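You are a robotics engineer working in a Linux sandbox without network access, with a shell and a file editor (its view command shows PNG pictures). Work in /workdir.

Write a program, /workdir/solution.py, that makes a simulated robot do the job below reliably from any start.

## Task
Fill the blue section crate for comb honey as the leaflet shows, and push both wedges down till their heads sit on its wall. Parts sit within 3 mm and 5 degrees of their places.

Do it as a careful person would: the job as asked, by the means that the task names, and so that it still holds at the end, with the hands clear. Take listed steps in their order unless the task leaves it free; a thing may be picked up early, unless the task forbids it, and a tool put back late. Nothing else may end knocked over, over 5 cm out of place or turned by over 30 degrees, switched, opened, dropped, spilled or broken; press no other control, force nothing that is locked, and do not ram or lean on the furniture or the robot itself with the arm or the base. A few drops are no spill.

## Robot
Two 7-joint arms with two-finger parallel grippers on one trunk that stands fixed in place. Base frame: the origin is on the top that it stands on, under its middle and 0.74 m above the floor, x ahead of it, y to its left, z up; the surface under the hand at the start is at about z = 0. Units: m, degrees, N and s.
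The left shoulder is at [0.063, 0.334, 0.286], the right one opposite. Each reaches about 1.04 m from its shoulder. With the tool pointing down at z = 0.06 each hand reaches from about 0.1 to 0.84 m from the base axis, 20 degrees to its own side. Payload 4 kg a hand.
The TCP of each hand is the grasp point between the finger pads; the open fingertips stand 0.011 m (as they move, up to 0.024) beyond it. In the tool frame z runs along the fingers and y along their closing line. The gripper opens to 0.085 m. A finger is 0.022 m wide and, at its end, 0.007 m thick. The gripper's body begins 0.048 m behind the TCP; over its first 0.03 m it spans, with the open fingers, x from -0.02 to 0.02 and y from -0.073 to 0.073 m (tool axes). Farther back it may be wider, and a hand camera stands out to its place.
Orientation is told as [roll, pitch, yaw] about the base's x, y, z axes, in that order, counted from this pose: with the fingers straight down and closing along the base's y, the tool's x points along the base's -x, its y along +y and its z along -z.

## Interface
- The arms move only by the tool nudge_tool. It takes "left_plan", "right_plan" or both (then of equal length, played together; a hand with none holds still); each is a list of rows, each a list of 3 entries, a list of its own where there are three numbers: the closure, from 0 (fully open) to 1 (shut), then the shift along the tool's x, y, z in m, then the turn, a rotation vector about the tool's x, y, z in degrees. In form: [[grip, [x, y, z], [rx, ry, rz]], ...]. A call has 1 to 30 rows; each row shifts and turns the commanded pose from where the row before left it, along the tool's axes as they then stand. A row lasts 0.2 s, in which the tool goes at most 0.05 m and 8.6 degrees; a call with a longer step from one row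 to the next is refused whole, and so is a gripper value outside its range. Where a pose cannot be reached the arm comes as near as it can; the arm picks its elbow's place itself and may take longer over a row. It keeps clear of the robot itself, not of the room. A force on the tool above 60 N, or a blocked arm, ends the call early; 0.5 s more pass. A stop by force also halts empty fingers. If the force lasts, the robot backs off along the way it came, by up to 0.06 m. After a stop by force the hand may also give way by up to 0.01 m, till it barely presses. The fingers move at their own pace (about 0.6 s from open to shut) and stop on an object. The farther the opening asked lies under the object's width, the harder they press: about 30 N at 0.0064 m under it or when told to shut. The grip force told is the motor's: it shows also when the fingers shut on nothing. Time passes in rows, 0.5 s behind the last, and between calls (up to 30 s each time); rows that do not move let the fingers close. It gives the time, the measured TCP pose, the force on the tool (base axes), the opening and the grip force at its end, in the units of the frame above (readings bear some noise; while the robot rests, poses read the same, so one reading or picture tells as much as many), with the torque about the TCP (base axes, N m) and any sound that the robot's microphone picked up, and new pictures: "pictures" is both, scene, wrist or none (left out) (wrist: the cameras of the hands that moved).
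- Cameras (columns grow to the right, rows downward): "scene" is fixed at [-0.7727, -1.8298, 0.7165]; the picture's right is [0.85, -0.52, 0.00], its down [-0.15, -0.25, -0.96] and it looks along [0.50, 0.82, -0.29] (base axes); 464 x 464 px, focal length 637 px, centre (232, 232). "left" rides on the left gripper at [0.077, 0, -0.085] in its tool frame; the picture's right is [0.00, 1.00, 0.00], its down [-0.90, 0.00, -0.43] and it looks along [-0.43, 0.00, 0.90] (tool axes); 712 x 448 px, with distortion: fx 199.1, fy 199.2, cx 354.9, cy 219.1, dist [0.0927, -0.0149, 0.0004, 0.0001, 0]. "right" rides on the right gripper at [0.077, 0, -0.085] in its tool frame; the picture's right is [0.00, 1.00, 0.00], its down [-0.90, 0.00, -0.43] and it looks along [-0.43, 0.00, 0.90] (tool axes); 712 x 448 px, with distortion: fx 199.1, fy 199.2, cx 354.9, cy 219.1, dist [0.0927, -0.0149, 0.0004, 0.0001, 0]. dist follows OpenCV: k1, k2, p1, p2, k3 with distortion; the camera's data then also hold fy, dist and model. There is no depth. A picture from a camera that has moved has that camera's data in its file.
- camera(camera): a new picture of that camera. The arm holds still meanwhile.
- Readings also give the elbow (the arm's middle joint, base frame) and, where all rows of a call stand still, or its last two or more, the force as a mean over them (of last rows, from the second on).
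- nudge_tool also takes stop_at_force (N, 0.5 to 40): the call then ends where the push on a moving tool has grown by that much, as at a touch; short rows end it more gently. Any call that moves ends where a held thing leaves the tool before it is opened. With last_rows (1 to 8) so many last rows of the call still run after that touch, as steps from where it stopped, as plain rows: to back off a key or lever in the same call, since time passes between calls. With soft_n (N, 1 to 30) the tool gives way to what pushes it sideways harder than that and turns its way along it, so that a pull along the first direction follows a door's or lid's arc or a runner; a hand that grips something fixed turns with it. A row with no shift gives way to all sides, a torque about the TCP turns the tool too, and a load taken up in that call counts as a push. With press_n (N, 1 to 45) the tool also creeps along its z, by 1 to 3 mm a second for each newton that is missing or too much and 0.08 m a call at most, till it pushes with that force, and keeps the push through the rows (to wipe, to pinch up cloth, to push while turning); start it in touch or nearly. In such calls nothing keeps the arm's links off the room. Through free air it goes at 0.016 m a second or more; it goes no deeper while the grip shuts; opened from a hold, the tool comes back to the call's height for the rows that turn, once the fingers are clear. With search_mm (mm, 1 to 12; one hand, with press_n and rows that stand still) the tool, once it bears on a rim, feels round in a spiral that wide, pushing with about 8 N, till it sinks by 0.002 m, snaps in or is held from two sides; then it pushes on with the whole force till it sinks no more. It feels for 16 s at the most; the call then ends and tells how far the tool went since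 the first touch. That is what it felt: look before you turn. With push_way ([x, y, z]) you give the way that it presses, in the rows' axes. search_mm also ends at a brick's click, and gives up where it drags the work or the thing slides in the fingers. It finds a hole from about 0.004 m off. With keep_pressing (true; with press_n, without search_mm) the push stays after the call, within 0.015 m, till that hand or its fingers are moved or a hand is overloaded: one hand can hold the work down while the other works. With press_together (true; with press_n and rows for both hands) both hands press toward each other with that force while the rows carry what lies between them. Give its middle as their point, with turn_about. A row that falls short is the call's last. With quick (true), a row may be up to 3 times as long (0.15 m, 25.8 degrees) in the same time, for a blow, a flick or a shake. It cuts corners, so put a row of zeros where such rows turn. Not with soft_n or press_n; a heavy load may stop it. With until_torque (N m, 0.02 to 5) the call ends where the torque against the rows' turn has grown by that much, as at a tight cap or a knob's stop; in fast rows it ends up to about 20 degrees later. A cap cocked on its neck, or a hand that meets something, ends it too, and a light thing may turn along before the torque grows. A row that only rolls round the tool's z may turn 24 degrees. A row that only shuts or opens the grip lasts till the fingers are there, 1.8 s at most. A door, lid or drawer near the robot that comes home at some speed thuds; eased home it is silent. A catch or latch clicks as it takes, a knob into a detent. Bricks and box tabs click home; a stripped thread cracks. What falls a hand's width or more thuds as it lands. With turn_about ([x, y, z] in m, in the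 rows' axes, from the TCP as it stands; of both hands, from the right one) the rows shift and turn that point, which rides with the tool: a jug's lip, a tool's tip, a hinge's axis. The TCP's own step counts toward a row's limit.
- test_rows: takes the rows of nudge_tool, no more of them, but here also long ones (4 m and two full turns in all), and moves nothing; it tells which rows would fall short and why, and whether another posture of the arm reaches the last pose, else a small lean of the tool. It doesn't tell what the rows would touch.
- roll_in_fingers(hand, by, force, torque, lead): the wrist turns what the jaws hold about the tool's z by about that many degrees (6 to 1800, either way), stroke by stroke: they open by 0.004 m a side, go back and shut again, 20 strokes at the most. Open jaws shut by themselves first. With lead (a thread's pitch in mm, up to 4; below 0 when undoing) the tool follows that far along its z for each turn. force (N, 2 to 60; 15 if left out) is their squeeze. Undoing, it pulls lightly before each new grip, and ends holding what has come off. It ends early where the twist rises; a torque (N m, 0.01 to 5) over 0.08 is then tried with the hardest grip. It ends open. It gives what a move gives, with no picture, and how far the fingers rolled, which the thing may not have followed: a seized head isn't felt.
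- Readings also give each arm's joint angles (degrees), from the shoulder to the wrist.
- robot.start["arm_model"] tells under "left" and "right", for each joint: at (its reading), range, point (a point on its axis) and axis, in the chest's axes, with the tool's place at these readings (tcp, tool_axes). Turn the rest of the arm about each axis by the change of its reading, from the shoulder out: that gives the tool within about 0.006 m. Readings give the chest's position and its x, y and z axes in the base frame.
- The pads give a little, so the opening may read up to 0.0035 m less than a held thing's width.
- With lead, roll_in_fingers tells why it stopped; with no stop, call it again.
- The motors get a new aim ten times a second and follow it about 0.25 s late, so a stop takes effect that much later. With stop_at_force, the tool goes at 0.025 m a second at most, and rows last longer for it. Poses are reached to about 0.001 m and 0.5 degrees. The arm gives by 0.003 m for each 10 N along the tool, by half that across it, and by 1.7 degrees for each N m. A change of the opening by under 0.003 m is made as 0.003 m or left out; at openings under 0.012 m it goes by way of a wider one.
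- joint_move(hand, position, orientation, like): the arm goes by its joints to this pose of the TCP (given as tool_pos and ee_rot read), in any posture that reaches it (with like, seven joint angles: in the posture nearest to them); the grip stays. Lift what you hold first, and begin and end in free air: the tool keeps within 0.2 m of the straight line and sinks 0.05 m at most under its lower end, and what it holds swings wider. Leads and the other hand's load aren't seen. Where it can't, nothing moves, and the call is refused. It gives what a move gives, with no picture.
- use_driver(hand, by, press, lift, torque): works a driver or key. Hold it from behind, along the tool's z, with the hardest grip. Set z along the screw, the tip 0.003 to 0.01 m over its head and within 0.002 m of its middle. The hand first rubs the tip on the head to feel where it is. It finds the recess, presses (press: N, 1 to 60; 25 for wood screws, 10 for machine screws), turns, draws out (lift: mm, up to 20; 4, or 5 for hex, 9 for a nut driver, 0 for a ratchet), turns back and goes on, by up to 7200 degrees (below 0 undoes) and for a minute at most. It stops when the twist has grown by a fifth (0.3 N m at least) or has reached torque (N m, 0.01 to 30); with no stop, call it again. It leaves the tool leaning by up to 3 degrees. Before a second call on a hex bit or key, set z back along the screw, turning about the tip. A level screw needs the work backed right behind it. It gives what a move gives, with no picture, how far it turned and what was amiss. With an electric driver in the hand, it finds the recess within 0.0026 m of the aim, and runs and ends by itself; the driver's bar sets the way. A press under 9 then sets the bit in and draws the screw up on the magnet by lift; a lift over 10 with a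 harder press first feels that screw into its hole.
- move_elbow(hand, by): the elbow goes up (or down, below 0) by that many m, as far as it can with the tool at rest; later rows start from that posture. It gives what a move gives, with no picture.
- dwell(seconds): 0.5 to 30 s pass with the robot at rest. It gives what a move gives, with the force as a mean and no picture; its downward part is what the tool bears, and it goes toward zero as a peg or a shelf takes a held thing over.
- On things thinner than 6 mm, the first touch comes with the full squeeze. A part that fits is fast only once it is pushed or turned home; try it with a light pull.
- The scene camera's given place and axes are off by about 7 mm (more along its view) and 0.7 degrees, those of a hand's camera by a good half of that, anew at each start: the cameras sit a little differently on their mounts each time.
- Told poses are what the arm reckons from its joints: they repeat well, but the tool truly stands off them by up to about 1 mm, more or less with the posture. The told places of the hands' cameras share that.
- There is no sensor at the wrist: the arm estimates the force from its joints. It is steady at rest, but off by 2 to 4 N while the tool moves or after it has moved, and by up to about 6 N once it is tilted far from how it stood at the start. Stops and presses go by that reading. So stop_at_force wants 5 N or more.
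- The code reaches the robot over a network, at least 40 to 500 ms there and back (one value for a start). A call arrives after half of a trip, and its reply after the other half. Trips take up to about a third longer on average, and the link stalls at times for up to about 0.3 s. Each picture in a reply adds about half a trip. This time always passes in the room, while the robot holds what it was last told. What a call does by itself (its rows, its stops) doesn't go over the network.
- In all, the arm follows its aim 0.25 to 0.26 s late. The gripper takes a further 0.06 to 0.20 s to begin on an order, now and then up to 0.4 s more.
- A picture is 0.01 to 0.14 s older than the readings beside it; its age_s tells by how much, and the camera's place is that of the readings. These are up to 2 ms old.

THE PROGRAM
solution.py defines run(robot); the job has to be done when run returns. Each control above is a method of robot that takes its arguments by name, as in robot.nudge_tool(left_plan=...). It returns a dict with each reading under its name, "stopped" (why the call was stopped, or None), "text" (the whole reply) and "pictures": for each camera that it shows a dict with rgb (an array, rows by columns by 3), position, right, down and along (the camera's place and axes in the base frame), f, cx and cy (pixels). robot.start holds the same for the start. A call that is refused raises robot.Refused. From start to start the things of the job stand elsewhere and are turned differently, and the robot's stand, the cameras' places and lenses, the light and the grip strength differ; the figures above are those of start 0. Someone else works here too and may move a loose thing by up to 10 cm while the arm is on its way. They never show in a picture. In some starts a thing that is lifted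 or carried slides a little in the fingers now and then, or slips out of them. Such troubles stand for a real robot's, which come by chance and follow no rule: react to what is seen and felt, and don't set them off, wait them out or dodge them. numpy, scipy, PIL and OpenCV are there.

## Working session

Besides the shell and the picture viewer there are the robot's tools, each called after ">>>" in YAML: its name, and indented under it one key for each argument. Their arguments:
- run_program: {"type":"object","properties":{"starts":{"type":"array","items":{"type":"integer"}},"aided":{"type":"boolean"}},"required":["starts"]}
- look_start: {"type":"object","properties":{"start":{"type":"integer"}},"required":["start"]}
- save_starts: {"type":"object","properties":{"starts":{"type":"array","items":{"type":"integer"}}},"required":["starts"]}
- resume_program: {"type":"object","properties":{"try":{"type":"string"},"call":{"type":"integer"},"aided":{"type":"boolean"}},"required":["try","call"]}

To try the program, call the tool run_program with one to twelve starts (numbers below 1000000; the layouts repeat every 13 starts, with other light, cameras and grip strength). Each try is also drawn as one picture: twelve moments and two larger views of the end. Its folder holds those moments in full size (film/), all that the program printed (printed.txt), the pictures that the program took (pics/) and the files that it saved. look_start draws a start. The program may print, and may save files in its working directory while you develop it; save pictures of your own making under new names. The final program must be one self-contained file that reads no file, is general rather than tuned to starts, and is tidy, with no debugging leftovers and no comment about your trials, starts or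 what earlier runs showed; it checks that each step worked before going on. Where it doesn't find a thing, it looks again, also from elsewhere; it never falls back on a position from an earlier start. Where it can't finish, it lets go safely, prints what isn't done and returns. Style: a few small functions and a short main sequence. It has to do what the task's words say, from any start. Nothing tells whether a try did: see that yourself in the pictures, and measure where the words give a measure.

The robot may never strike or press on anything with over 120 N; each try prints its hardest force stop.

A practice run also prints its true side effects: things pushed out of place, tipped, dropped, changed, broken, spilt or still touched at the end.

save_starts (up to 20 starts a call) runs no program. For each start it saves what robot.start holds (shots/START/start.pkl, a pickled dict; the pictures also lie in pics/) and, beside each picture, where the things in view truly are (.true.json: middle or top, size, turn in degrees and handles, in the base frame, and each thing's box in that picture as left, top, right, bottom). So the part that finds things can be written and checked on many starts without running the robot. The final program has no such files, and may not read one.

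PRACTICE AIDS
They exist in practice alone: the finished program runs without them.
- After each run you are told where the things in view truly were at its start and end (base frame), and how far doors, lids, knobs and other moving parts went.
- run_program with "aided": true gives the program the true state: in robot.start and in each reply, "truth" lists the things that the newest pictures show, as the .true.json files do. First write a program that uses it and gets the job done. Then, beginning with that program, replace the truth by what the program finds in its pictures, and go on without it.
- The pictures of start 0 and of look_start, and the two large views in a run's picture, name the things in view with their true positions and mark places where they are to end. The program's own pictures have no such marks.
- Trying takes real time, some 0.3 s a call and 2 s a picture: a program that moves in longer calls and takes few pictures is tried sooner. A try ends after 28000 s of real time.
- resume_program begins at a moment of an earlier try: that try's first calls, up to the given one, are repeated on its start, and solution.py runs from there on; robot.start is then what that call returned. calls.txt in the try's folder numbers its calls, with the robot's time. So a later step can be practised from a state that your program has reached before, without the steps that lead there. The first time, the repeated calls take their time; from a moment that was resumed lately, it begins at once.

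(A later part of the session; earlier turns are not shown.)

>>> run_program:
  starts: [301,302,304,306,309,311,1003,1006,1009]
  aided: true

```text
start 301: the program ran to its end; ended at 1212 s after 668 calls; force stops 0; side effects: none; picture: runs/022_start301/film.png
truly, at the start (base frame, m): section crate middle [0.215, 0.462, 0.038], turned 91.0 degrees; slotted separator middle [0.178, 0.804, 0.047], turned 86.0 degrees; honey section middle [0.344, 0.485, 0.054], turned -107.0 degrees; honey section middle [0.35, 0.272, 0.054], turned -47.0 degrees; honey section middle [0.196, 0.231, 0.054], turned 89.0 degrees; honey section middle [0.054, 0.167, 0.054], turned -30.0 degrees; follower board middle [0.128, 0.807, 0.078], turned 86.0 degrees; wedge middle [0.366, 0.649, 0.051], turned 86.0 degrees; wedge middle [0.371, 0.718, 0.051], turned 86.0 degrees; wedge rack middle [0.371, 0.683, 0.03], turned 86.0 degrees; scrap tray middle [0.275, -0.105, 0.015], turned 90.0 degrees; board rack middle [0.153, 0.805, 0.021], turned 86.0 degrees
truly, at the end (base frame, m): section crate middle [0.216, 0.462, 0.038], turned 91.0 degrees; slotted separator middle [0.205, 0.463, 0.051], turned 91.0 degrees; honey section middle [0.179, 0.516, 0.059], turned -89.0 degrees; honey section middle [0.231, 0.516, 0.059], turned -89.0 degrees; honey section middle [0.232, 0.407, 0.059], turned 91.0 degrees; honey section middle [0.18, 0.406, 0.059], turned 91.0 degrees; follower board middle [0.26, 0.462, 0.073], turned 91.0 degrees; wedge middle [0.276, 0.398, 0.064], turned 91.0 degrees; wedge middle [0.275, 0.527, 0.064], turned 91.0 degrees; section crate leaflet middle [-0.068, 0.608, 0.133], turned 96.0 degrees; new disc middle [0.205,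 -0.575, 0.009], turned 160.0 degrees; cracked disc middle [0.335, -0.575, 0.009], turned 50.0 degrees
truly, parts that move: yellow fittings box lid flap turns from 90 (shut) to 0 (open) degrees: 0 at the start, 0 to 0 on the way, 0 at the end; yellow fittings box right lid wing turns from 90 (shut) to 0 (open) degrees: 0 at the start, 0 to 0 on the way, 0 at the end; yellow fittings box lid turns from 90 (shut) to 0 (open) degrees: 0 at the start, 0 to 0 on the way, 0 at the end; yellow fittings box left lid wing turns from 90 (shut) to 0 (open) degrees: 0 at the start, 0 to 0 on the way, 0 at the end
/workdir/runs/022_start301
Trouble: the section isn't where it was
Trouble: the grip missed the wedge
Trouble: out of place: a section of the back row
Trouble: out of place: a section of the back row
Trouble: out of place: a section of the back row
Not done: seating all parts and the wedges

start 302: the program ran to its end; ended at 1264 s after 612 calls; force stops 0; side effects: none; picture: runs/022_start302/film.png
truly, at the start (base frame, m): section crate middle [0.201, -0.294, 0.038], turned 88.0 degrees; slotted separator middle [0.228, -0.003, 0.047], turned 81.0 degrees; honey section middle [0.108, -0.637, 0.054], turned -72.0 degrees; honey section middle [0.293, -0.519, 0.054], turned 173.0 degrees; honey section middle [0.373, -0.312, 0.054], turned 42.0 degrees; honey section middle [0.049, -0.482, 0.054], turned -82.0 degrees; follower board middle [0.178, 0.005, 0.078], turned 81.0 degrees; wedge middle [0.373, -0.078, 0.051], turned 91.0 degrees; wedge middle [0.372, -0.008, 0.051], turned 91.0 degrees; wedge rack middle [0.375, -0.043, 0.03], turned 91.0 degrees; board rack middle [0.203, 0.001, 0.021], turned 81.0 degrees; scrap tray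 middle [0.275, -0.905, 0.015], turned 90.0 degrees
truly, at the end (base frame, m): section crate middle [0.203, -0.293, 0.038], turned 89.0 degrees; slotted separator middle [0.192, -0.292, 0.051], turned 89.0 degrees; honey section middle [0.219, -0.238, 0.059], turned 89.0 degrees; honey section middle [0.165, -0.347, 0.059], turned 89.0 degrees; honey section middle [0.217, -0.348, 0.059], turned 89.0 degrees; honey section middle [0.168, -0.237, 0.059], turned 89.0 degrees; follower board middle [0.247, -0.294, 0.073], turned 89.0 degrees; wedge middle [0.264, -0.229, 0.064], turned 89.0 degrees; wedge middle [0.261, -0.359, 0.064], turned 89.0 degrees; fittings box leaflet middle [-0.094, 0.55, 0.133], turned 90.0 degrees; section crate leaflet middle [-0.113, -0.347, 0.133], turned 89.0 degrees
truly, parts that move: yellow fittings box left lid wing turns from 90 (shut) to 0 (open) degrees: 0 at the start, 0 to 0 on the way, 0 at the end; yellow fittings box lid turns from 90 (shut) to 0 (open) degrees: 0 at the start, 0 to 0 on the way, 0 at the end; yellow fittings box right side turns from 90 (shut) to 0 (open) degrees: 0 at the start, 0 to 0 on the way, 0 at the end; yellow fittings box right front ear turns from 90 (shut) to 0 (open) degrees: -0 at the start, -0 to -0 on the way, -0 at the end; yellow fittings box right back ear turns from 90 (shut) to 0 (open) degrees: 0 at the start, 0 to 0 on the way, 0 at the end; yellow fittings box front wall turns from 90 (shut) to 0 (open) degrees: -0 at the start, -0 to -0 on the way, -0 at the end; yellow fittings box wall top turns from 90 (shut) to 0 (open) degrees: -0 at the start, -0 to -0 on the way, -0 at the end; yellow fittings box left back ear turns from 90 (shut) to 0 (open) degrees: 0 at the start,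 0 to 0 on the way, 0 at the end
/workdir/runs/022_start302
Trouble: the crate isn't where it was
Trouble: the follower isn't where it was
Trouble: the grip missed the wedge
The crate is filled and wedged.

start 304: the program ran to its end; ended at 1032 s after 507 calls; force stops 0; side effects: none; picture: runs/022_start304/film.png
truly, at the start (base frame, m): section crate middle [0.587, 0.178, 0.038], turned 44.0 degrees; slotted separator middle [0.628, 0.498, 0.047], turned 59.0 degrees; honey section middle [0.418, -0.05, 0.054], turned 71.0 degrees; honey section middle [0.351, 0.063, 0.054], turned -137.0 degrees; honey section middle [0.385, 0.25, 0.054], turned 70.0 degrees; honey section middle [0.508, 0.347, 0.054], turned 131.0 degrees; follower board middle [0.585, 0.523, 0.078], turned 59.0 degrees; wedge middle [0.635, 0.372, 0.051], turned 30.0 degrees; wedge middle [0.696, 0.408, 0.051], turned 30.0 degrees; section crate leaflet middle [0.332, 0.579, 0.133], turned 47.0 degrees; board rack middle [0.606, 0.51, 0.021], turned 59.0 degrees; wedge rack middle [0.667, 0.388, 0.03], turned 30.0 degrees
truly, at the end (base frame, m): section crate middle [0.589, 0.177, 0.038], turned 43.0 degrees; slotted separator middle [0.581, 0.185, 0.051], turned 43.0 degrees; honey section middle [0.639, 0.204, 0.059], turned 43.0 degrees; honey section middle [0.604, 0.241, 0.059], turned -137.0 degrees; honey section middle [0.524, 0.167, 0.059], turned 43.0 degrees; honey section middle [0.56, 0.13, 0.059], turned 43.0 degrees; follower board middle [0.619, 0.144, 0.073], turned 43.0 degrees; wedge middle [0.582, 0.088, 0.064], turned 43.0 degrees; wedge middle [0.677, 0.178, 0.064], turned 43.0 degrees; section crate leaflet middle [0.332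, 0.579, 0.133], turned 47.0 degrees; cracked disc middle [-0.17, -0.573, 0.009], turned 5.0 degrees; board rack middle [0.606, 0.51, 0.021], turned 59.0 degrees
truly, parts that move: yellow fittings box lid flap turns from 90 (shut) to 0 (open) degrees: 0 at the start, 0 to 0 on the way, 0 at the end; yellow fittings box right lid wing turns from 90 (shut) to 0 (open) degrees: 0 at the start, 0 to 0 on the way, 0 at the end; yellow fittings box lid turns from 90 (shut) to 0 (open) degrees: 0 at the start, 0 to 0 on the way, 0 at the end
/workdir/runs/022_start304
Trouble: the section isn't where it was
Trouble: the wedge isn't where it was
The crate is filled and wedged.

start 306: the program ran to its end; ended at 1160 s after 612 calls; force stops 0; side effects: none; picture: runs/022_start306/film.png
truly, at the start (base frame, m): section crate middle [0.451, 0.285, 0.038], turned -119.0 degrees; slotted separator middle [0.72, 0.464, 0.047], turned 55.0 degrees; honey section middle [0.137, 0.226, 0.054], turned -43.0 degrees; honey section middle [0.609, 0.194, 0.054], turned 104.0 degrees; honey section middle [0.366, -0.06, 0.054], turned 129.0 degrees; honey section middle [0.526, 0.08, 0.054], turned 124.0 degrees; follower board middle [0.679, 0.493, 0.078], turned 55.0 degrees; wedge middle [0.711, 0.287, 0.051], turned 66.0 degrees; wedge middle [0.739, 0.351, 0.051], turned 66.0 degrees; section crate leaflet middle [0.384, 0.588, 0.133], turned 43.0 degrees; board rack middle [0.7, 0.479, 0.021], turned 55.0 degrees
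truly, at the end (base frame, m): section crate middle [0.45, 0.282, 0.038], turned -119.0 degrees; slotted separator middle [0.46, 0.278, 0.051], turned -119.0 degrees; honey section middle [0.508, 0.31, 0.059], turned -119.0 degrees; honey section middle [0.455, 0.216, 0.059], turned 61.0 degrees; honey section middle [0.464, 0.337, 0.059], turned -119.0 degrees; honey section middle [0.41, 0.241, 0.059], turned 61.0 degrees; follower board middle [0.412, 0.303, 0.073], turned 61.0 degrees; wedge middle [0.366, 0.254, 0.064], turned -119.0 degrees; wedge middle [0.429, 0.367, 0.064], turned -119.0 degrees; section crate leaflet middle [0.384, 0.588, 0.133], turned 43.0 degrees; cracked disc middle [-0.169, -0.573, 0.009], turned 5.0 degrees
truly, parts that move: yellow fittings box lid flap turns from 90 (shut) to 0 (open) degrees: 0 at the start, 0 to 0 on the way, 0 at the end
/workdir/runs/022_start306
Trouble: the separator slipped out
Trouble: the wedge isn't where it was
The crate is filled and wedged.

start 309: the program ran to its end; ended at 1170 s after 654 calls; force stops 0; side effects: none; picture: runs/022_start309/film.png
truly, at the start (base frame, m): section crate middle [0.197, 0.516, 0.038], turned 176.0 degrees; slotted separator middle [0.113, 0.74, 0.047], turned 112.0 degrees; honey section middle [0.338, 0.195, 0.054], turned 90.0 degrees; honey section middle [0.161, 0.224, 0.054], turned 98.0 degrees; honey section middle [0.22, 0.379, 0.054], turned 19.0 degrees; follower board middle [0.067, 0.722, 0.078], turned 112.0 degrees; wedge middle [0.264, 0.685, 0.051], turned 106.0 degrees; wedge middle [0.244, 0.752, 0.051], turned 106.0 degrees; wedge rack middle [0.256, 0.719, 0.03], turned 106.0 degrees; scrap tray middle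 [0.225, -0.155, 0.015], turned 90.0 degrees; board rack middle [0.09, 0.731, 0.021], turned 112.0 degrees
truly, at the end (base frame, m): section crate middle [0.198, 0.516, 0.038], turned 176.0 degrees; slotted separator middle [0.197, 0.505, 0.051], turned 176.0 degrees; honey section middle [0.254, 0.527, 0.059], turned 176.0 degrees; honey section middle [0.141, 0.484, 0.059], turned 176.0 degrees; honey section middle [0.249, 0.475, 0.059], turned -5.0 degrees; honey section middle [0.145, 0.535, 0.059], turned -4.0 degrees; follower board middle [0.201, 0.56, 0.073], turned -4.0 degrees; wedge middle [0.267, 0.57, 0.064], turned 176.0 degrees; wedge middle [0.138, 0.58, 0.064], turned 176.0 degrees; new disc middle [0.155, -0.625, 0.009], turned 160.0 degrees; board rack middle [0.09, 0.731, 0.021], turned 112.0 degrees; wedge rack middle [0.256, 0.715, 0.03], turned 105.0 degrees; section crate leaflet middle [-0.155, 0.403, 0.133], turned 94.0 degrees; cracked disc middle [0.285, -0.625, 0.009], turned 50.0 degrees
truly, parts that move: yellow fittings box lid flap turns from 90 (shut) to 0 (open) degrees: 0 at the start, 0 to 0 on the way, 0 at the end; yellow fittings box lid turns from 90 (shut) to 0 (open) degrees: 0 at the start, 0 to 0 on the way, 0 at the end; yellow fittings box right lid wing turns from 90 (shut) to 0 (open) degrees: 0 at the start, 0 to 0 on the way, 0 at the end; yellow fittings box left lid wing turns from 90 (shut) to 0 (open) degrees: 0 at the start, 0 to 0 on the way, 0 at the end
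/workdir/runs/022_start309
Trouble: the follower isn't where it was
Trouble: the wedge isn't where it was
Trouble: the crate isn't where it was
The crate is filled and wedged.

start 311: the program ran to its end; ended at 1183 s after 670 calls; force stops 0; side effects: none; picture: runs/022_start311/film.png
truly, at the start (base frame, m): section crate middle [0.275, -0.481, 0.038], turned -177.0 degrees; slotted separator middle [0.199, -0.71, 0.047], turned -63.0 degrees; honey section middle [0.004, -0.205, 0.054], turned -132.0 degrees; honey section middle [0.032, -0.501, 0.054], turned -33.0 degrees; honey section middle [0.132, -0.161, 0.054], turned -102.0 degrees; honey section middle [0.238, -0.29, 0.054], turned -116.0 degrees; follower board middle [0.244, -0.687, 0.078], turned -63.0 degrees; wedge middle [0.053, -0.675, 0.051], turned -93.0 degrees; wedge middle [0.049, -0.745, 0.051], turned -93.0 degrees; section crate leaflet middle [0.514, -0.385, 0.133], turned -87.0 degrees; board rack middle [0.222, -0.698, 0.021], turned -63.0 degrees
truly, at the end (base frame, m): section crate middle [0.275, -0.479, 0.038], turned -177.0 degrees; slotted separator middle [0.276, -0.49, 0.051], turned 3.0 degrees; honey section middle [0.22, -0.468, 0.059], turned -177.0 degrees; honey section middle [0.223, -0.519, 0.059], turned 3.0 degrees; honey section middle [0.329, -0.462, 0.059], turned -177.0 degrees; honey section middle [0.333, -0.513, 0.059], turned -177.0 degrees; follower board middle [0.274, -0.436, 0.073], turned 3.0 degrees; wedge middle [0.207, -0.424, 0.064], turned -177.0 degrees; wedge middle [0.336, -0.416, 0.064], turned -177.0 degrees; wedge rack middle [0.049, -0.709, 0.03], turned -93.0 degrees; board rack middle [0.222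, -0.698, 0.021], turned -63.0 degrees
truly, parts that move: yellow fittings box lid flap turns from 90 (shut) to 0 (open) degrees: 0 at the start, 0 to 0 on the way, 0 at the end; yellow fittings box right lid wing turns from 90 (shut) to 0 (open) degrees: 0 at the start, 0 to 0 on the way, 0 at the end; yellow fittings box lid turns from 90 (shut) to 0 (open) degrees: 0 at the start, 0 to 0 on the way, 0 at the end; yellow fittings box left lid wing turns from 90 (shut) to 0 (open) degrees: 0 at the start, 0 to 0 on the way, 0 at the end
/workdir/runs/022_start311
Trouble: the section isn't where it was
Trouble: the section isn't where it was
Trouble: out of place: a wedge
The crate is filled and wedged.

start 1003: the program ran to its end; ended at 356 s after 171 calls; force stops 0; side effects: none; picture: runs/022_start1003/film.png
truly, at the start (base frame, m): section crate middle [0.215, 0.462, 0.038], turned 91.0 degrees; slotted separator middle [0.178, 0.804, 0.047], turned 86.0 degrees; honey section middle [0.344, 0.485, 0.054], turned -107.0 degrees; honey section middle [0.35, 0.272, 0.054], turned -47.0 degrees; honey section middle [0.196, 0.231, 0.054], turned 89.0 degrees; honey section middle [0.054, 0.167, 0.054], turned -30.0 degrees; follower board middle [0.128, 0.807, 0.078], turned 86.0 degrees; wedge middle [0.366, 0.649, 0.051], turned 86.0 degrees; wedge middle [0.371, 0.718, 0.051], turned 86.0 degrees; board rack middle [0.153, 0.805, 0.021], turned 86.0 degrees; wedge rack middle [0.371, 0.683, 0.03], turned 86.0 degrees; scrap tray middle [0.275, -0.105, 0.015], turned 90.0 degrees; section crate leaflet middle [-0.068, 0.608, 0.133], turned 96.0 degrees; yellow fittings box lid flap middle [0.235, 1.114, 0.002], turned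 to 0.0 degrees (shut 90.0, open 0.0)
truly, at the end (base frame, m): section crate middle [0.215, 0.462, 0.038], turned 91.0 degrees; slotted separator middle [0.178, 0.804, 0.047], turned 86.0 degrees; honey section middle [0.344, 0.485, 0.054], turned -107.0 degrees; honey section middle [0.35, 0.272, 0.054], turned -47.0 degrees; honey section middle [0.196, 0.231, 0.054], turned 89.0 degrees; honey section middle [0.299, 0.079, 0.054], turned -30.0 degrees; follower board middle [0.128, 0.807, 0.078], turned 86.0 degrees; wedge middle [0.227, 0.759, 0.013], turned 87.0 degrees; wedge middle [0.371, 0.718, 0.051], turned 86.0 degrees; board rack middle [0.153, 0.805, 0.021], turned 86.0 degrees; yellow fittings box lid flap middle [0.235, 1.114, 0.002], turned to 0.0 degrees (shut 90.0, open 0.0); wedge rack middle [0.371, 0.683, 0.03], turned 86.0 degrees; yellow fittings box left lid wing middle [0.335, 1.202, 0.002], turned to 0.0 degrees (shut 90.0, open 0.0); yellow fittings box lid middle [0.235, 1.205, 0.002], turned to 0.0 degrees (shut 90.0, open 0.0); yellow fittings box right lid wing middle [0.135, 1.202, 0.002], turned to 0.0 degrees (shut 90.0, open 0.0); new disc middle [0.205, -0.575, 0.009], turned 160.0 degrees
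truly, parts that move: yellow fittings box lid flap turns from 90 (shut) to 0 (open) degrees: 0 at the start, 0 to 0 on the way, 0 at the end; yellow fittings box left lid wing turns from 90 (shut) to 0 (open) degrees: 0 at the start, 0 to 0 on the way, 0 at the end; yellow fittings box lid turns from 90 (shut) to 0 (open) degrees: 0 at the start, 0 to 0 on the way, 0 at the end; yellow fittings box right lid wing turns from 90 (shut) to 0 (open) degrees: 0 at the start, 0 to 0 on the way, 0 at the end; yellow fittings box left back ear turns from 90 (shut) to 0 (open) degrees: 0 at the start, 0 to 0 on the way, 0 at the end
/workdir/runs/022_start1003
Trouble the left arm stopped short: None
Trouble the left arm stopped short: None
dragged section [0.055 0.167 0.054] -> [0.299 0.078 0.054] expected [0.299 0.078 0.054]
Trouble the left arm stopped short: None

start 1006: the program ran to its end; ended at 516 s after 213 calls; force stops 1, the hardest at 60 N; side effects: none; picture: runs/022_start1006/film.png
truly, at the start (base frame, m): section crate middle [0.587, 0.178, 0.038], turned 44.0 degrees; slotted separator middle [0.628, 0.498, 0.047], turned 59.0 degrees; honey section middle [0.418, -0.05, 0.054], turned 71.0 degrees; honey section middle [0.351, 0.063, 0.054], turned -137.0 degrees; honey section middle [0.385, 0.25, 0.054], turned 70.0 degrees; honey section middle [0.508, 0.347, 0.054], turned 131.0 degrees; follower board middle [0.585, 0.523, 0.078], turned 59.0 degrees; wedge middle [0.635, 0.372, 0.051], turned 30.0 degrees; wedge middle [0.696, 0.408, 0.051], turned 30.0 degrees; section crate leaflet middle [0.332, 0.579, 0.133], turned 47.0 degrees; board rack middle [0.606, 0.51, 0.021], turned 59.0 degrees; wedge rack middle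 [0.667, 0.388, 0.03], turned 30.0 degrees
truly, at the end (base frame, m): section crate middle [0.587, 0.178, 0.038], turned 44.0 degrees; slotted separator middle [0.628, 0.498, 0.047], turned 59.0 degrees; honey section middle [0.344, -0.099, 0.024], turned 72.0 degrees; honey section middle [0.351, 0.063, 0.054], turned -137.0 degrees; honey section middle [0.385, 0.25, 0.054], turned 70.0 degrees; honey section middle [0.508, 0.347, 0.054], turned 131.0 degrees; follower board middle [0.585, 0.523, 0.078], turned 59.0 degrees; wedge middle [0.791, 0.37, 0.008], turned 118.0 degrees; wedge middle [0.696, 0.408, 0.051], turned 30.0 degrees; section crate leaflet middle [0.332, 0.579, 0.133], turned 47.0 degrees; cracked disc middle [-0.17, -0.573, 0.009], turned 5.0 degrees; board rack middle [0.606, 0.51, 0.021], turned 59.0 degrees
truly, parts that move: yellow fittings box lid flap turns from 90 (shut) to 0 (open) degrees: 0 at the start, 0 to 0 on the way, 0 at the end; yellow fittings box left lid wing turns from 90 (shut) to 0 (open) degrees: 0 at the start, 0 to 0 on the way, 0 at the end; yellow fittings box lid turns from 90 (shut) to 0 (open) degrees: 0 at the start, 0 to 0 on the way, 0 at the end
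/workdir/runs/022_start1006
Trouble the left arm stopped short: None
Trouble the left arm stopped short: None
dragged section [ 0.419 -0.05   0.054] -> [ 0.344 -0.099  0.023] expected [ 0.287 -0.097  0.054]
dragged wedge [0.787 0.368 0.009] -> [0.792 0.371 0.009] expected [0.792 0.371 0.009]

start 1009: the program ran to its end; ended at 405 s after 176 calls; force stops 0; side effects: none; picture: runs/022_start1009/film.png
truly, at the start (base frame, m): section crate middle [0.167, 0.547, 0.038], turned 86.0 degrees; slotted separator middle [0.137, 0.801, 0.047], turned 90.0 degrees; honey section middle [0.326, 0.46, 0.054], turned -67.0 degrees; honey section middle [0.255, 0.283, 0.054], turned 81.0 degrees; honey section middle [0.009, 0.49, 0.054], turned 91.0 degrees; follower board middle [0.087, 0.801, 0.078], turned 90.0 degrees; wedge middle [0.339, 0.685, 0.051], turned 90.0 degrees; wedge middle [0.34, 0.755, 0.051], turned 90.0 degrees; board rack middle [0.112, 0.801, 0.021], turned 90.0 degrees; scrap tray middle [0.225, -0.055, 0.015], turned 90.0 degrees; wedge rack middle [0.341, 0.72, 0.03], turned 90.0 degrees
truly, at the end (base frame, m): section crate middle [0.167, 0.547, 0.038], turned 86.0 degrees; slotted separator middle [0.137, 0.801, 0.047], turned 90.0 degrees; honey section middle [0.309, 0.419, 0.054], turned -67.0 degrees; honey section middle [0.255, 0.283, 0.054], turned 81.0 degrees; honey section middle [0.009, 0.49, 0.054], turned 91.0 degrees; follower board middle [0.087, 0.801, 0.078], turned 90.0 degrees; wedge middle [0.232, 0.877, 0.01], turned 90.0 degrees; wedge middle [0.34, 0.755, 0.051], turned 90.0 degrees; board rack middle [0.112, 0.801, 0.021], turned 90.0 degrees; wedge rack middle [0.342, 0.72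, 0.03], turned 90.0 degrees; new disc middle [0.155, -0.525, 0.009], turned 160.0 degrees; cracked disc middle [0.285, -0.525, 0.009], turned 50.0 degrees
/workdir/runs/022_start1009
Trouble the left arm stopped short: None
Trouble the left arm stopped short: None
dragged section [0.326 0.459 0.055] -> [0.31  0.419 0.054] expected [0.276 0.4   0.055]
Trouble the left arm stopped short: None
```

```bash
cd /workdir && ls && wc -l src/*.py && ls runs | tail -20
```

```text
dev
old
pics
runs
shots
solution.py
src
src_before_recovery
start0
truth.py
  148 src/a_geometry.py
   97 src/b_parts.py
  135 src/c_arms.py
  155 src/d_pictures.py
  152 src/e_fitting.py
  144 src/ea_finding.py
  332 src/f_robot.py
  232 src/g_planning.py
  326 src/h_job.py
 1721 total
020_start8
020_start9
021_start196
021_start198
021_start199
021_start201
021_start203
021_start205
021_start206
021_start207
021_start208
022_start1003
022_start1006
022_start1009
022_start301
022_start302
022_start304
022_start306
022_start309
022_start311
```

```bash
cd /workdir && cat src/h_job.py
```

```text
# ---------------------------------------------------------------- knowing where things are

STOCK = {"crate": 1, "section": 4, "separator": 1, "follower": 1, "wedge rack": 1, "wedge": 2}


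def park_both(cell):
    views = []
    for arm in sorted(cell.arms.values(), key=lambda arm: -abs(arm.tool[1, 3])):
        cell.park(arm)
        views += cell.look(arm)
    return views


def blue_spot(views, bench):
    grid = plane(0.05, 0.01)
    blue = sum(ndimage.gaussian_filter(view.shows("blue", grid), 5) for view in views)
    return grid.reshape(-1, 3)[(blue * (bench.depth(grid) > 0.26)).argmax(), :2]


def get_bearings(cell):
    """Finds the bench and the crate's whereabouts, and learns how the hands' cameras sit and see. Gives the views taken."""
    for arm in cell.arms.values():
        arm.rise(LEAFLET_HEIGHT + 0.03)
    views = cell.start_views + park_both(cell)
    cell.bench = find_bench(views)
    cell.centre = blue_spot(views, cell.bench)
    views += cell.survey(cell.centre, 0.48, 7)
    for arm in cell.arms.values():
        calibrate(arm.camera, views)
        balance(arm.camera, views, cell.bench)
    cell.bench, cell.start_views = find_bench(views), None
    return [view for view in views if view.camera is not cell.scene_camera]


def missing(cell, kind):
    return STOCK[kind] - sum(thing.kind == kind for thing in (*cell.things, *cell.contents()))


def wanting(cell):
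    return [kind for kind in ("crate", *PARTS) if missing(cell, kind)]


def search(cell, views):
    """Adds the missing things that the views show standing."""
    for kind in STOCK:
        if missing(cell, kind) and kind == "wedge":
            for rack in [thing for thing in cell.things if thing.kind == "wedge rack"]:
                cell.things += wedges_in(rack, views, [thing for thing in cell.things if thing is not rack])
        elif missing(cell, kind):
            model = Thing(kind, None, cell.contents() if kind == "crate" else ())
            cell.things += find(views, model, missing(cell, kind), cell.things, cell.bench, cell.centre, 0.6, TURNED_MOUNT)
            fit(views, {thing: seen_from(thing.pose, STANDING) for thing in cell.things}, (), TURNED_MOUNT, BLURS[2:])
        if missing(cell, "crate"):
            return
        cell.centre = cell.crate.pose[:2, 3]
    boards = [thing for kind in ("separator", "follower") for thing in cell.things if thing.kind == kind]
    if len(boards) == 2 and (rack := rack_under(*boards)):
        cell.things = [thing for thing in cell.things if thing.kind != rack.kind] + [rack]


def search_fallen(cell, views, spot):
    """Adds the missing parts that the views show lying round a spot."""
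    for kind in PARTS:
        while missing(cell, kind) and not missing(cell, "crate") and (part := find_fallen(views, kind, cell.room("left"), spot)):
            cell.things.append(part)


def take_stock(cell):
    """Looks the bench over. Forgets what isn't where it was, and searches for what is missing, if need be from other places."""
    views = get_bearings(cell) if cell.start_views else park_both(cell) + cell.survey(cell.centre, 0.48, 7)
    lost = [thing for thing in cell.things if not locate(cell, views, thing) and thing.kind != "board rack"]
    cell.things = [thing for thing in cell.things if thing not in lost]
    search(cell, views)
    lost = [arm.dropped for arm in cell.arms.values() if arm.dropped] + lost
    spots = [(thing.middle[:2], 0.15) for thing in lost[:3]]
    for spot, radius in spots + [(cell.centre + aside * cell.bench.frame[:2, 1], 0.25) for aside in (0, 0.3, -0.3)]:
        if wanting(cell):
            views += cell.survey(spot, radius, 4)
            search(cell, views)
            search_fallen(cell, views, spot)
    if wanting(cell):
        raise Trouble("can't find the " + " and the ".join(wanting(cell)))
    chart(cell.bench, views, cell.things)


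def locate(cell, views, thing):
    """Corrects the pose of a resting thing. Tells whether the views show it."""
    others = [t for t in cell.things if t is not thing] + [arm.held() for arm in cell.arms.values() if arm.load]
    share, seen = best_fit(views, around(thing), others, OTHER_ARM)
    if share > SEEN:
        thing.pose = seen.pose
    return share > SEEN


def confirm(cell, views, thing):
    if not locate(cell, views, thing):
        raise Trouble(f"the {thing.kind} isn't where it was")


def locate_load(cell, views, arm):
    """Corrects how the load sits in the fingers, where it may have slid and swung. Tells whether the views show it."""
    pads, crate = arm.tool @ pose(z=0.012), cell.crate
    firm, loose = (seen_from(arm.load.pose, slack(0.5 + 6 * k, 0.5, 0.5 + 6 * k, 0.4, 0.4 + 4 * k, 0.4))
                   for k in (0, 1 if len(views) > 1 else 0.2))
    slides = [(0, 0, firm, BLURS), (0, 0, loose, BLURS[2:]), (0, 0, loose, BLURS)]
    slides += [(0, 0, FALLEN, (8, *BLURS))] if arm.load.kind == "section" else []
    slides += [(drop, swing, loose, BLURS) for swing in (0, 8, -8, 16, -16, 26, -26, 38, -38) for drop in (0.003, 0.01)]
    guesses = (({Thing(arm.load.kind, raised(pads @ pose(pitch=swing) @ inv(pads) @ arm.held().pose, -drop)): play,
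                 replace(crate): slack(1, 1, 1, 0.2, 0.2, 0.5)}, blurs) for drop, swing, play, blurs in slides)
    share, held, seen = best_fit(views, guesses, [thing for thing in cell.things if thing is not crate], OTHER_ARM, 3)
    if share > SEEN:
        arm.load.pose = inv(arm.tool) @ crate.pose @ inv(seen.pose) @ held.pose
    return share > SEEN


def seated(cell, views, place, limits):
    """Measures a packed part against the crate, and tells whether it sits within a distance and an angle of its place."""
    crate = replace(cell.crate, contents=tuple(part for part in cell.crate.contents if part is not place.part))
    guesses = [({Thing(place.kind, raised(crate.pose @ place.pose, up)): SEATED, replace(crate): SEATED}, blurs)
               for up, blurs in ((0, BLURS[2:]), (0, BLURS), (0.008, BLURS), (0.016, BLURS), (0.024, BLURS))]
    share, part, crate = best_fit(views, guesses, [thing for thing in cell.things if thing.kind != "crate"], OTHER_ARM)
    seen = inv(crate.pose) @ part.pose
    if share > SEEN:
        cell.pack(place, seen)
    return share > SEEN and (apart(seen, place.pose) < limits).all()


# ---------------------------------------------------------------- the job

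MOST_TROUBLES, MOST_FETCHES = 10, 24


def pick(cell, plan):
    arm, part, grasp = cell.arms[plan.hand], plan.part, plan.grasp
    cell.park(cell.arms[other(plan.hand)])
    arm.grip(grasp.width + GAPE)
    cell.travel(arm, plan.over_part)
    for distance in (BACK_OFF, 0):
        confirm(cell, cell.look(arm), part)
        if not arm.feel([part.pose @ grasp.backed(distance)]):
            raise Trouble(f"the hand met something at the {part.kind}")
    arm.take(part, grasp)
    cell.things.remove(part)
    if not arm.feel([raised(arm.tool, 0.06)]):
        raise Trouble(f"the {part.kind} is stuck")
    arm.move(raised(arm.aim, LIFT - 0.06))


def post_watcher(cell, arm, tools):
    """Brings the free hand to where it sees the load from the side, while the arm passes these tool poses."""
    watcher = cell.arms[other(arm.hand)]
    watcher.grip(FULL_OPENING)
    now, low = cell.room(watcher.hand), posture(arm.hand, tools[-1])[0]
    stages = [(now, arm.held().middle - 0.04 * UP)]
    if np.isfinite(low).all():
        stages.append((replace(now, other_arm=low), tools[-1][:3, 3] * (1, 1, 0) + 0.085 * UP))
    for joints in islice(cell.side_posts(watcher, arm.tool[:3, 1], stages), 4):
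        with suppress(Trouble):
            cell.travel(watcher, joints)
            return [watcher]
    return []


def misfit(cell, eyes, goal):
    """Looks, and tells how far the load's farthest corner is from where a pose in the crate's axes puts it."""
    views, arm = cell.look(*eyes), eyes[0]
    confirm(cell, views, cell.crate)
    if not locate_load(cell, views, arm):
        raise Trouble(f"lost sight of the {arm.load.kind} in the hand")
    corners = arm.load.shape.corners.reshape(-1, 3)
    return norm(apply(arm.held().pose, corners) - apply(cell.crate.pose @ goal, corners)).max()


def lower(cell, eyes, legs):
    """Takes the load through the legs of its way in, with a look after each. Tells whether it arrived; if not, it backs out."""
    arm, height = eyes[0], eyes[0].tool[2, 3]

    def carry(leg):
        return arm.feel([cell.crate.pose @ T @ inv(arm.load.pose) for T in leg], 0.004)

    misfit(cell, eyes, legs[0][0])
    for number, leg in enumerate(legs):
        free = carry(leg)
        off = misfit(cell, eyes, leg[-1])
        if free and 0.002 < off and (number < 2 or len(leg) == 1):
            free = carry(leg[-1:])
            off = misfit(cell, eyes, leg[-1])
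        if off > (0.007 if leg is legs[-1] and arm.load.kind == "wedge" else 0.004) or not (free or leg is legs[-1]):
            arm.feel([raised(arm.tool, height - arm.tool[2, 3])])
            return False
    return True


def insert(cell, plan):
    arm, place = cell.arms[plan.hand], plan.place
    cell.travel(arm, plan.over_place)
    beside = any(mate.part for group in cell.steps if place in group for mate in group)
    planned = place.tools(plan.flip @ plan.grasp.pose, beside)
    eyes = [arm] + post_watcher(cell, arm, [cell.crate.pose @ leg[-1] for leg in planned])
    legs = [[T @ inv(plan.grasp.pose) for T in leg] for leg in planned]
    if not any(lower(cell, eyes, legs) for _ in range(3)):
        raise Trouble(f"the {place.kind} doesn't go in")
    arm.release()
    cell.pack(place, place.pose)
    if not seated(cell, cell.look(*eyes), place, (0.03 if place.kind == "wedge" else 0.007, 10)):
        cell.unpack(place)
        raise Trouble(f"{place.name} doesn't stay in its place")


def set_down(cell, arm, above, target):
    """Carries the load to a posture above a pose, sets it down there and lets go."""
    cell.travel(arm, above)
    eyes = [arm] + post_watcher(cell, arm, [target @ inv(arm.load.pose)])
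    for height in (0.06, 0.037, 0.01, 0):
        locate_load(cell, cell.look(*eyes), arm)
        if not arm.feel([raised(target, height) @ inv(arm.load.pose)]):
            break
    cell.things.append(arm.held().top_up())
    arm.release()


def hover(cell, hand, above):
    """Brings a hand with shut fingers to a posture."""
    cell.park(cell.arms[other(hand)])
    cell.arms[hand].grip(0)
    cell.travel(cell.arms[hand], above)
    return cell.arms[hand]


def drag(cell, part):
    """Slides a part that no hand can take to open bench, with shut fingertips on its top, and looks where it has got to."""
    surface = apply(part.pose, part.shape.surface(0.004))
    top = surface[surface[:, 2] > surface[:, 2].max() - 0.004]
    spot = pose(*top[norm(top - top.mean(0)).argmin(), :2], top[:, 2].max())
    for shift in drags(cell, part):
        if plan := plan_touch(cell, spot, shift):
            arm = hover(cell, *plan[:2])
            arm.feel([raised(plan[2], 0.02), raised(plan[2], 0.002)])
            way = [arm.aim] * 8 + straight([arm.aim, pose(*shift) @ arm.aim], 0.013)
            arm.follow(way, press_n=9, push_way=(-arm.aim[2, :3]).tolist())
            part.pose = pose(*(arm.tool - plan[2])[:2, 3]) @ part.pose
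            arm.rise()
            return take_stock(cell)
    raise Trouble(f"no hand can take the {part.kind}")


def fetch_next(cell):
    """Brings the next part into the crate or nearer to it. If that fails with the part still in the hand, it goes back."""
    if len(cell.tries) >= MOST_FETCHES:
        raise Trouble("too many tries")
    plan = plan_next(cell)
    cell.tries.append(plan)
    if not plan.hand:
        return drag(cell, plan.part)
    arm = cell.arms[plan.hand]
    try:
        pick(cell, plan)
        if isinstance(plan.place, Stop):
            set_down(cell, arm, plan.over_place, cell.crate.pose @ plan.place.pose @ plan.flip)
        else:
            insert(cell, plan)
    except Trouble:
        with suppress(Trouble):
            if arm.load:
                arm.rise()
                cell.park(cell.arms[other(plan.hand)])
                set_down(cell, arm, plan.over_part, plan.part.pose)
        raise


def press(cell, place):
    """Pushes a wedge down with the shut fingertips till they feel its head sit on the wall."""
    before = cell.crate.pose
    plan = plan_touch(cell, before @ place.pose @ pose(z=SHAPES["wedge"].high[2]))
    if not plan:
        raise Trouble("no hand can press a wedge")
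    arm = hover(cell, *plan[:2])
    confirm(cell, cell.look(arm), cell.crate)
    seat = cell.crate.pose @ inv(before) @ plan[2]
    arm.feel([raised(seat, 0.035)])
    for force in (20, 35):
        arm.feel([raised(seat, -0.0004 * force)], 0.003, force)
        left = arm.tool[2, 3] - seat[2, 3]
        arm.move(raised(seat, max(left, 0) + 0.005))
        if left < 0.002:
            return arm.move(raised(seat, 0.08))
    raise Trouble("a wedge doesn't go down")


def inspect(cell):
    """Measures the parts in the crate, except the separator, which the sections hide. A wedge that is amiss is to be set anew."""
    views = cell.survey(cell.crate.pose[:2, 3], 0.15, 4)
    confirm(cell, views, cell.crate)
    amiss = [place for place in cell.places[1:] if not seated(cell, views, place, (0.004, 5))]
    for place in amiss:
        if place.kind == "wedge":
            cell.unpack(place)
    if amiss:
        raise Trouble("out of place: " + ", ".join(place.name for place in amiss))


def free_hands(cell):
    for arm in cell.arms.values():
        with suppress(Trouble):
            if arm.squeeze > 5:
                arm.release()
            arm.rise(0.24)


def run(robot):
    cell, troubles = Cell(robot, leaflet_steps()), []
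    while len(troubles) < MOST_TROUBLES and all(troubles.count(text) < 3 for text in troubles):
        try:
            take_stock(cell)
            while not all(place.part for place in cell.places):
                fetch_next(cell)
            for place in cell.steps[-1]:
                press(cell, place)
            inspect(cell)
            return print("The crate is filled and wedged.")
        except Trouble as trouble:
            print("Trouble:", trouble)
            troubles.append(str(trouble))
            free_hands(cell)
    print("Not done:", ", ".join(place.name for place in cell.places if not place.part) or "seating all parts and the wedges")
```

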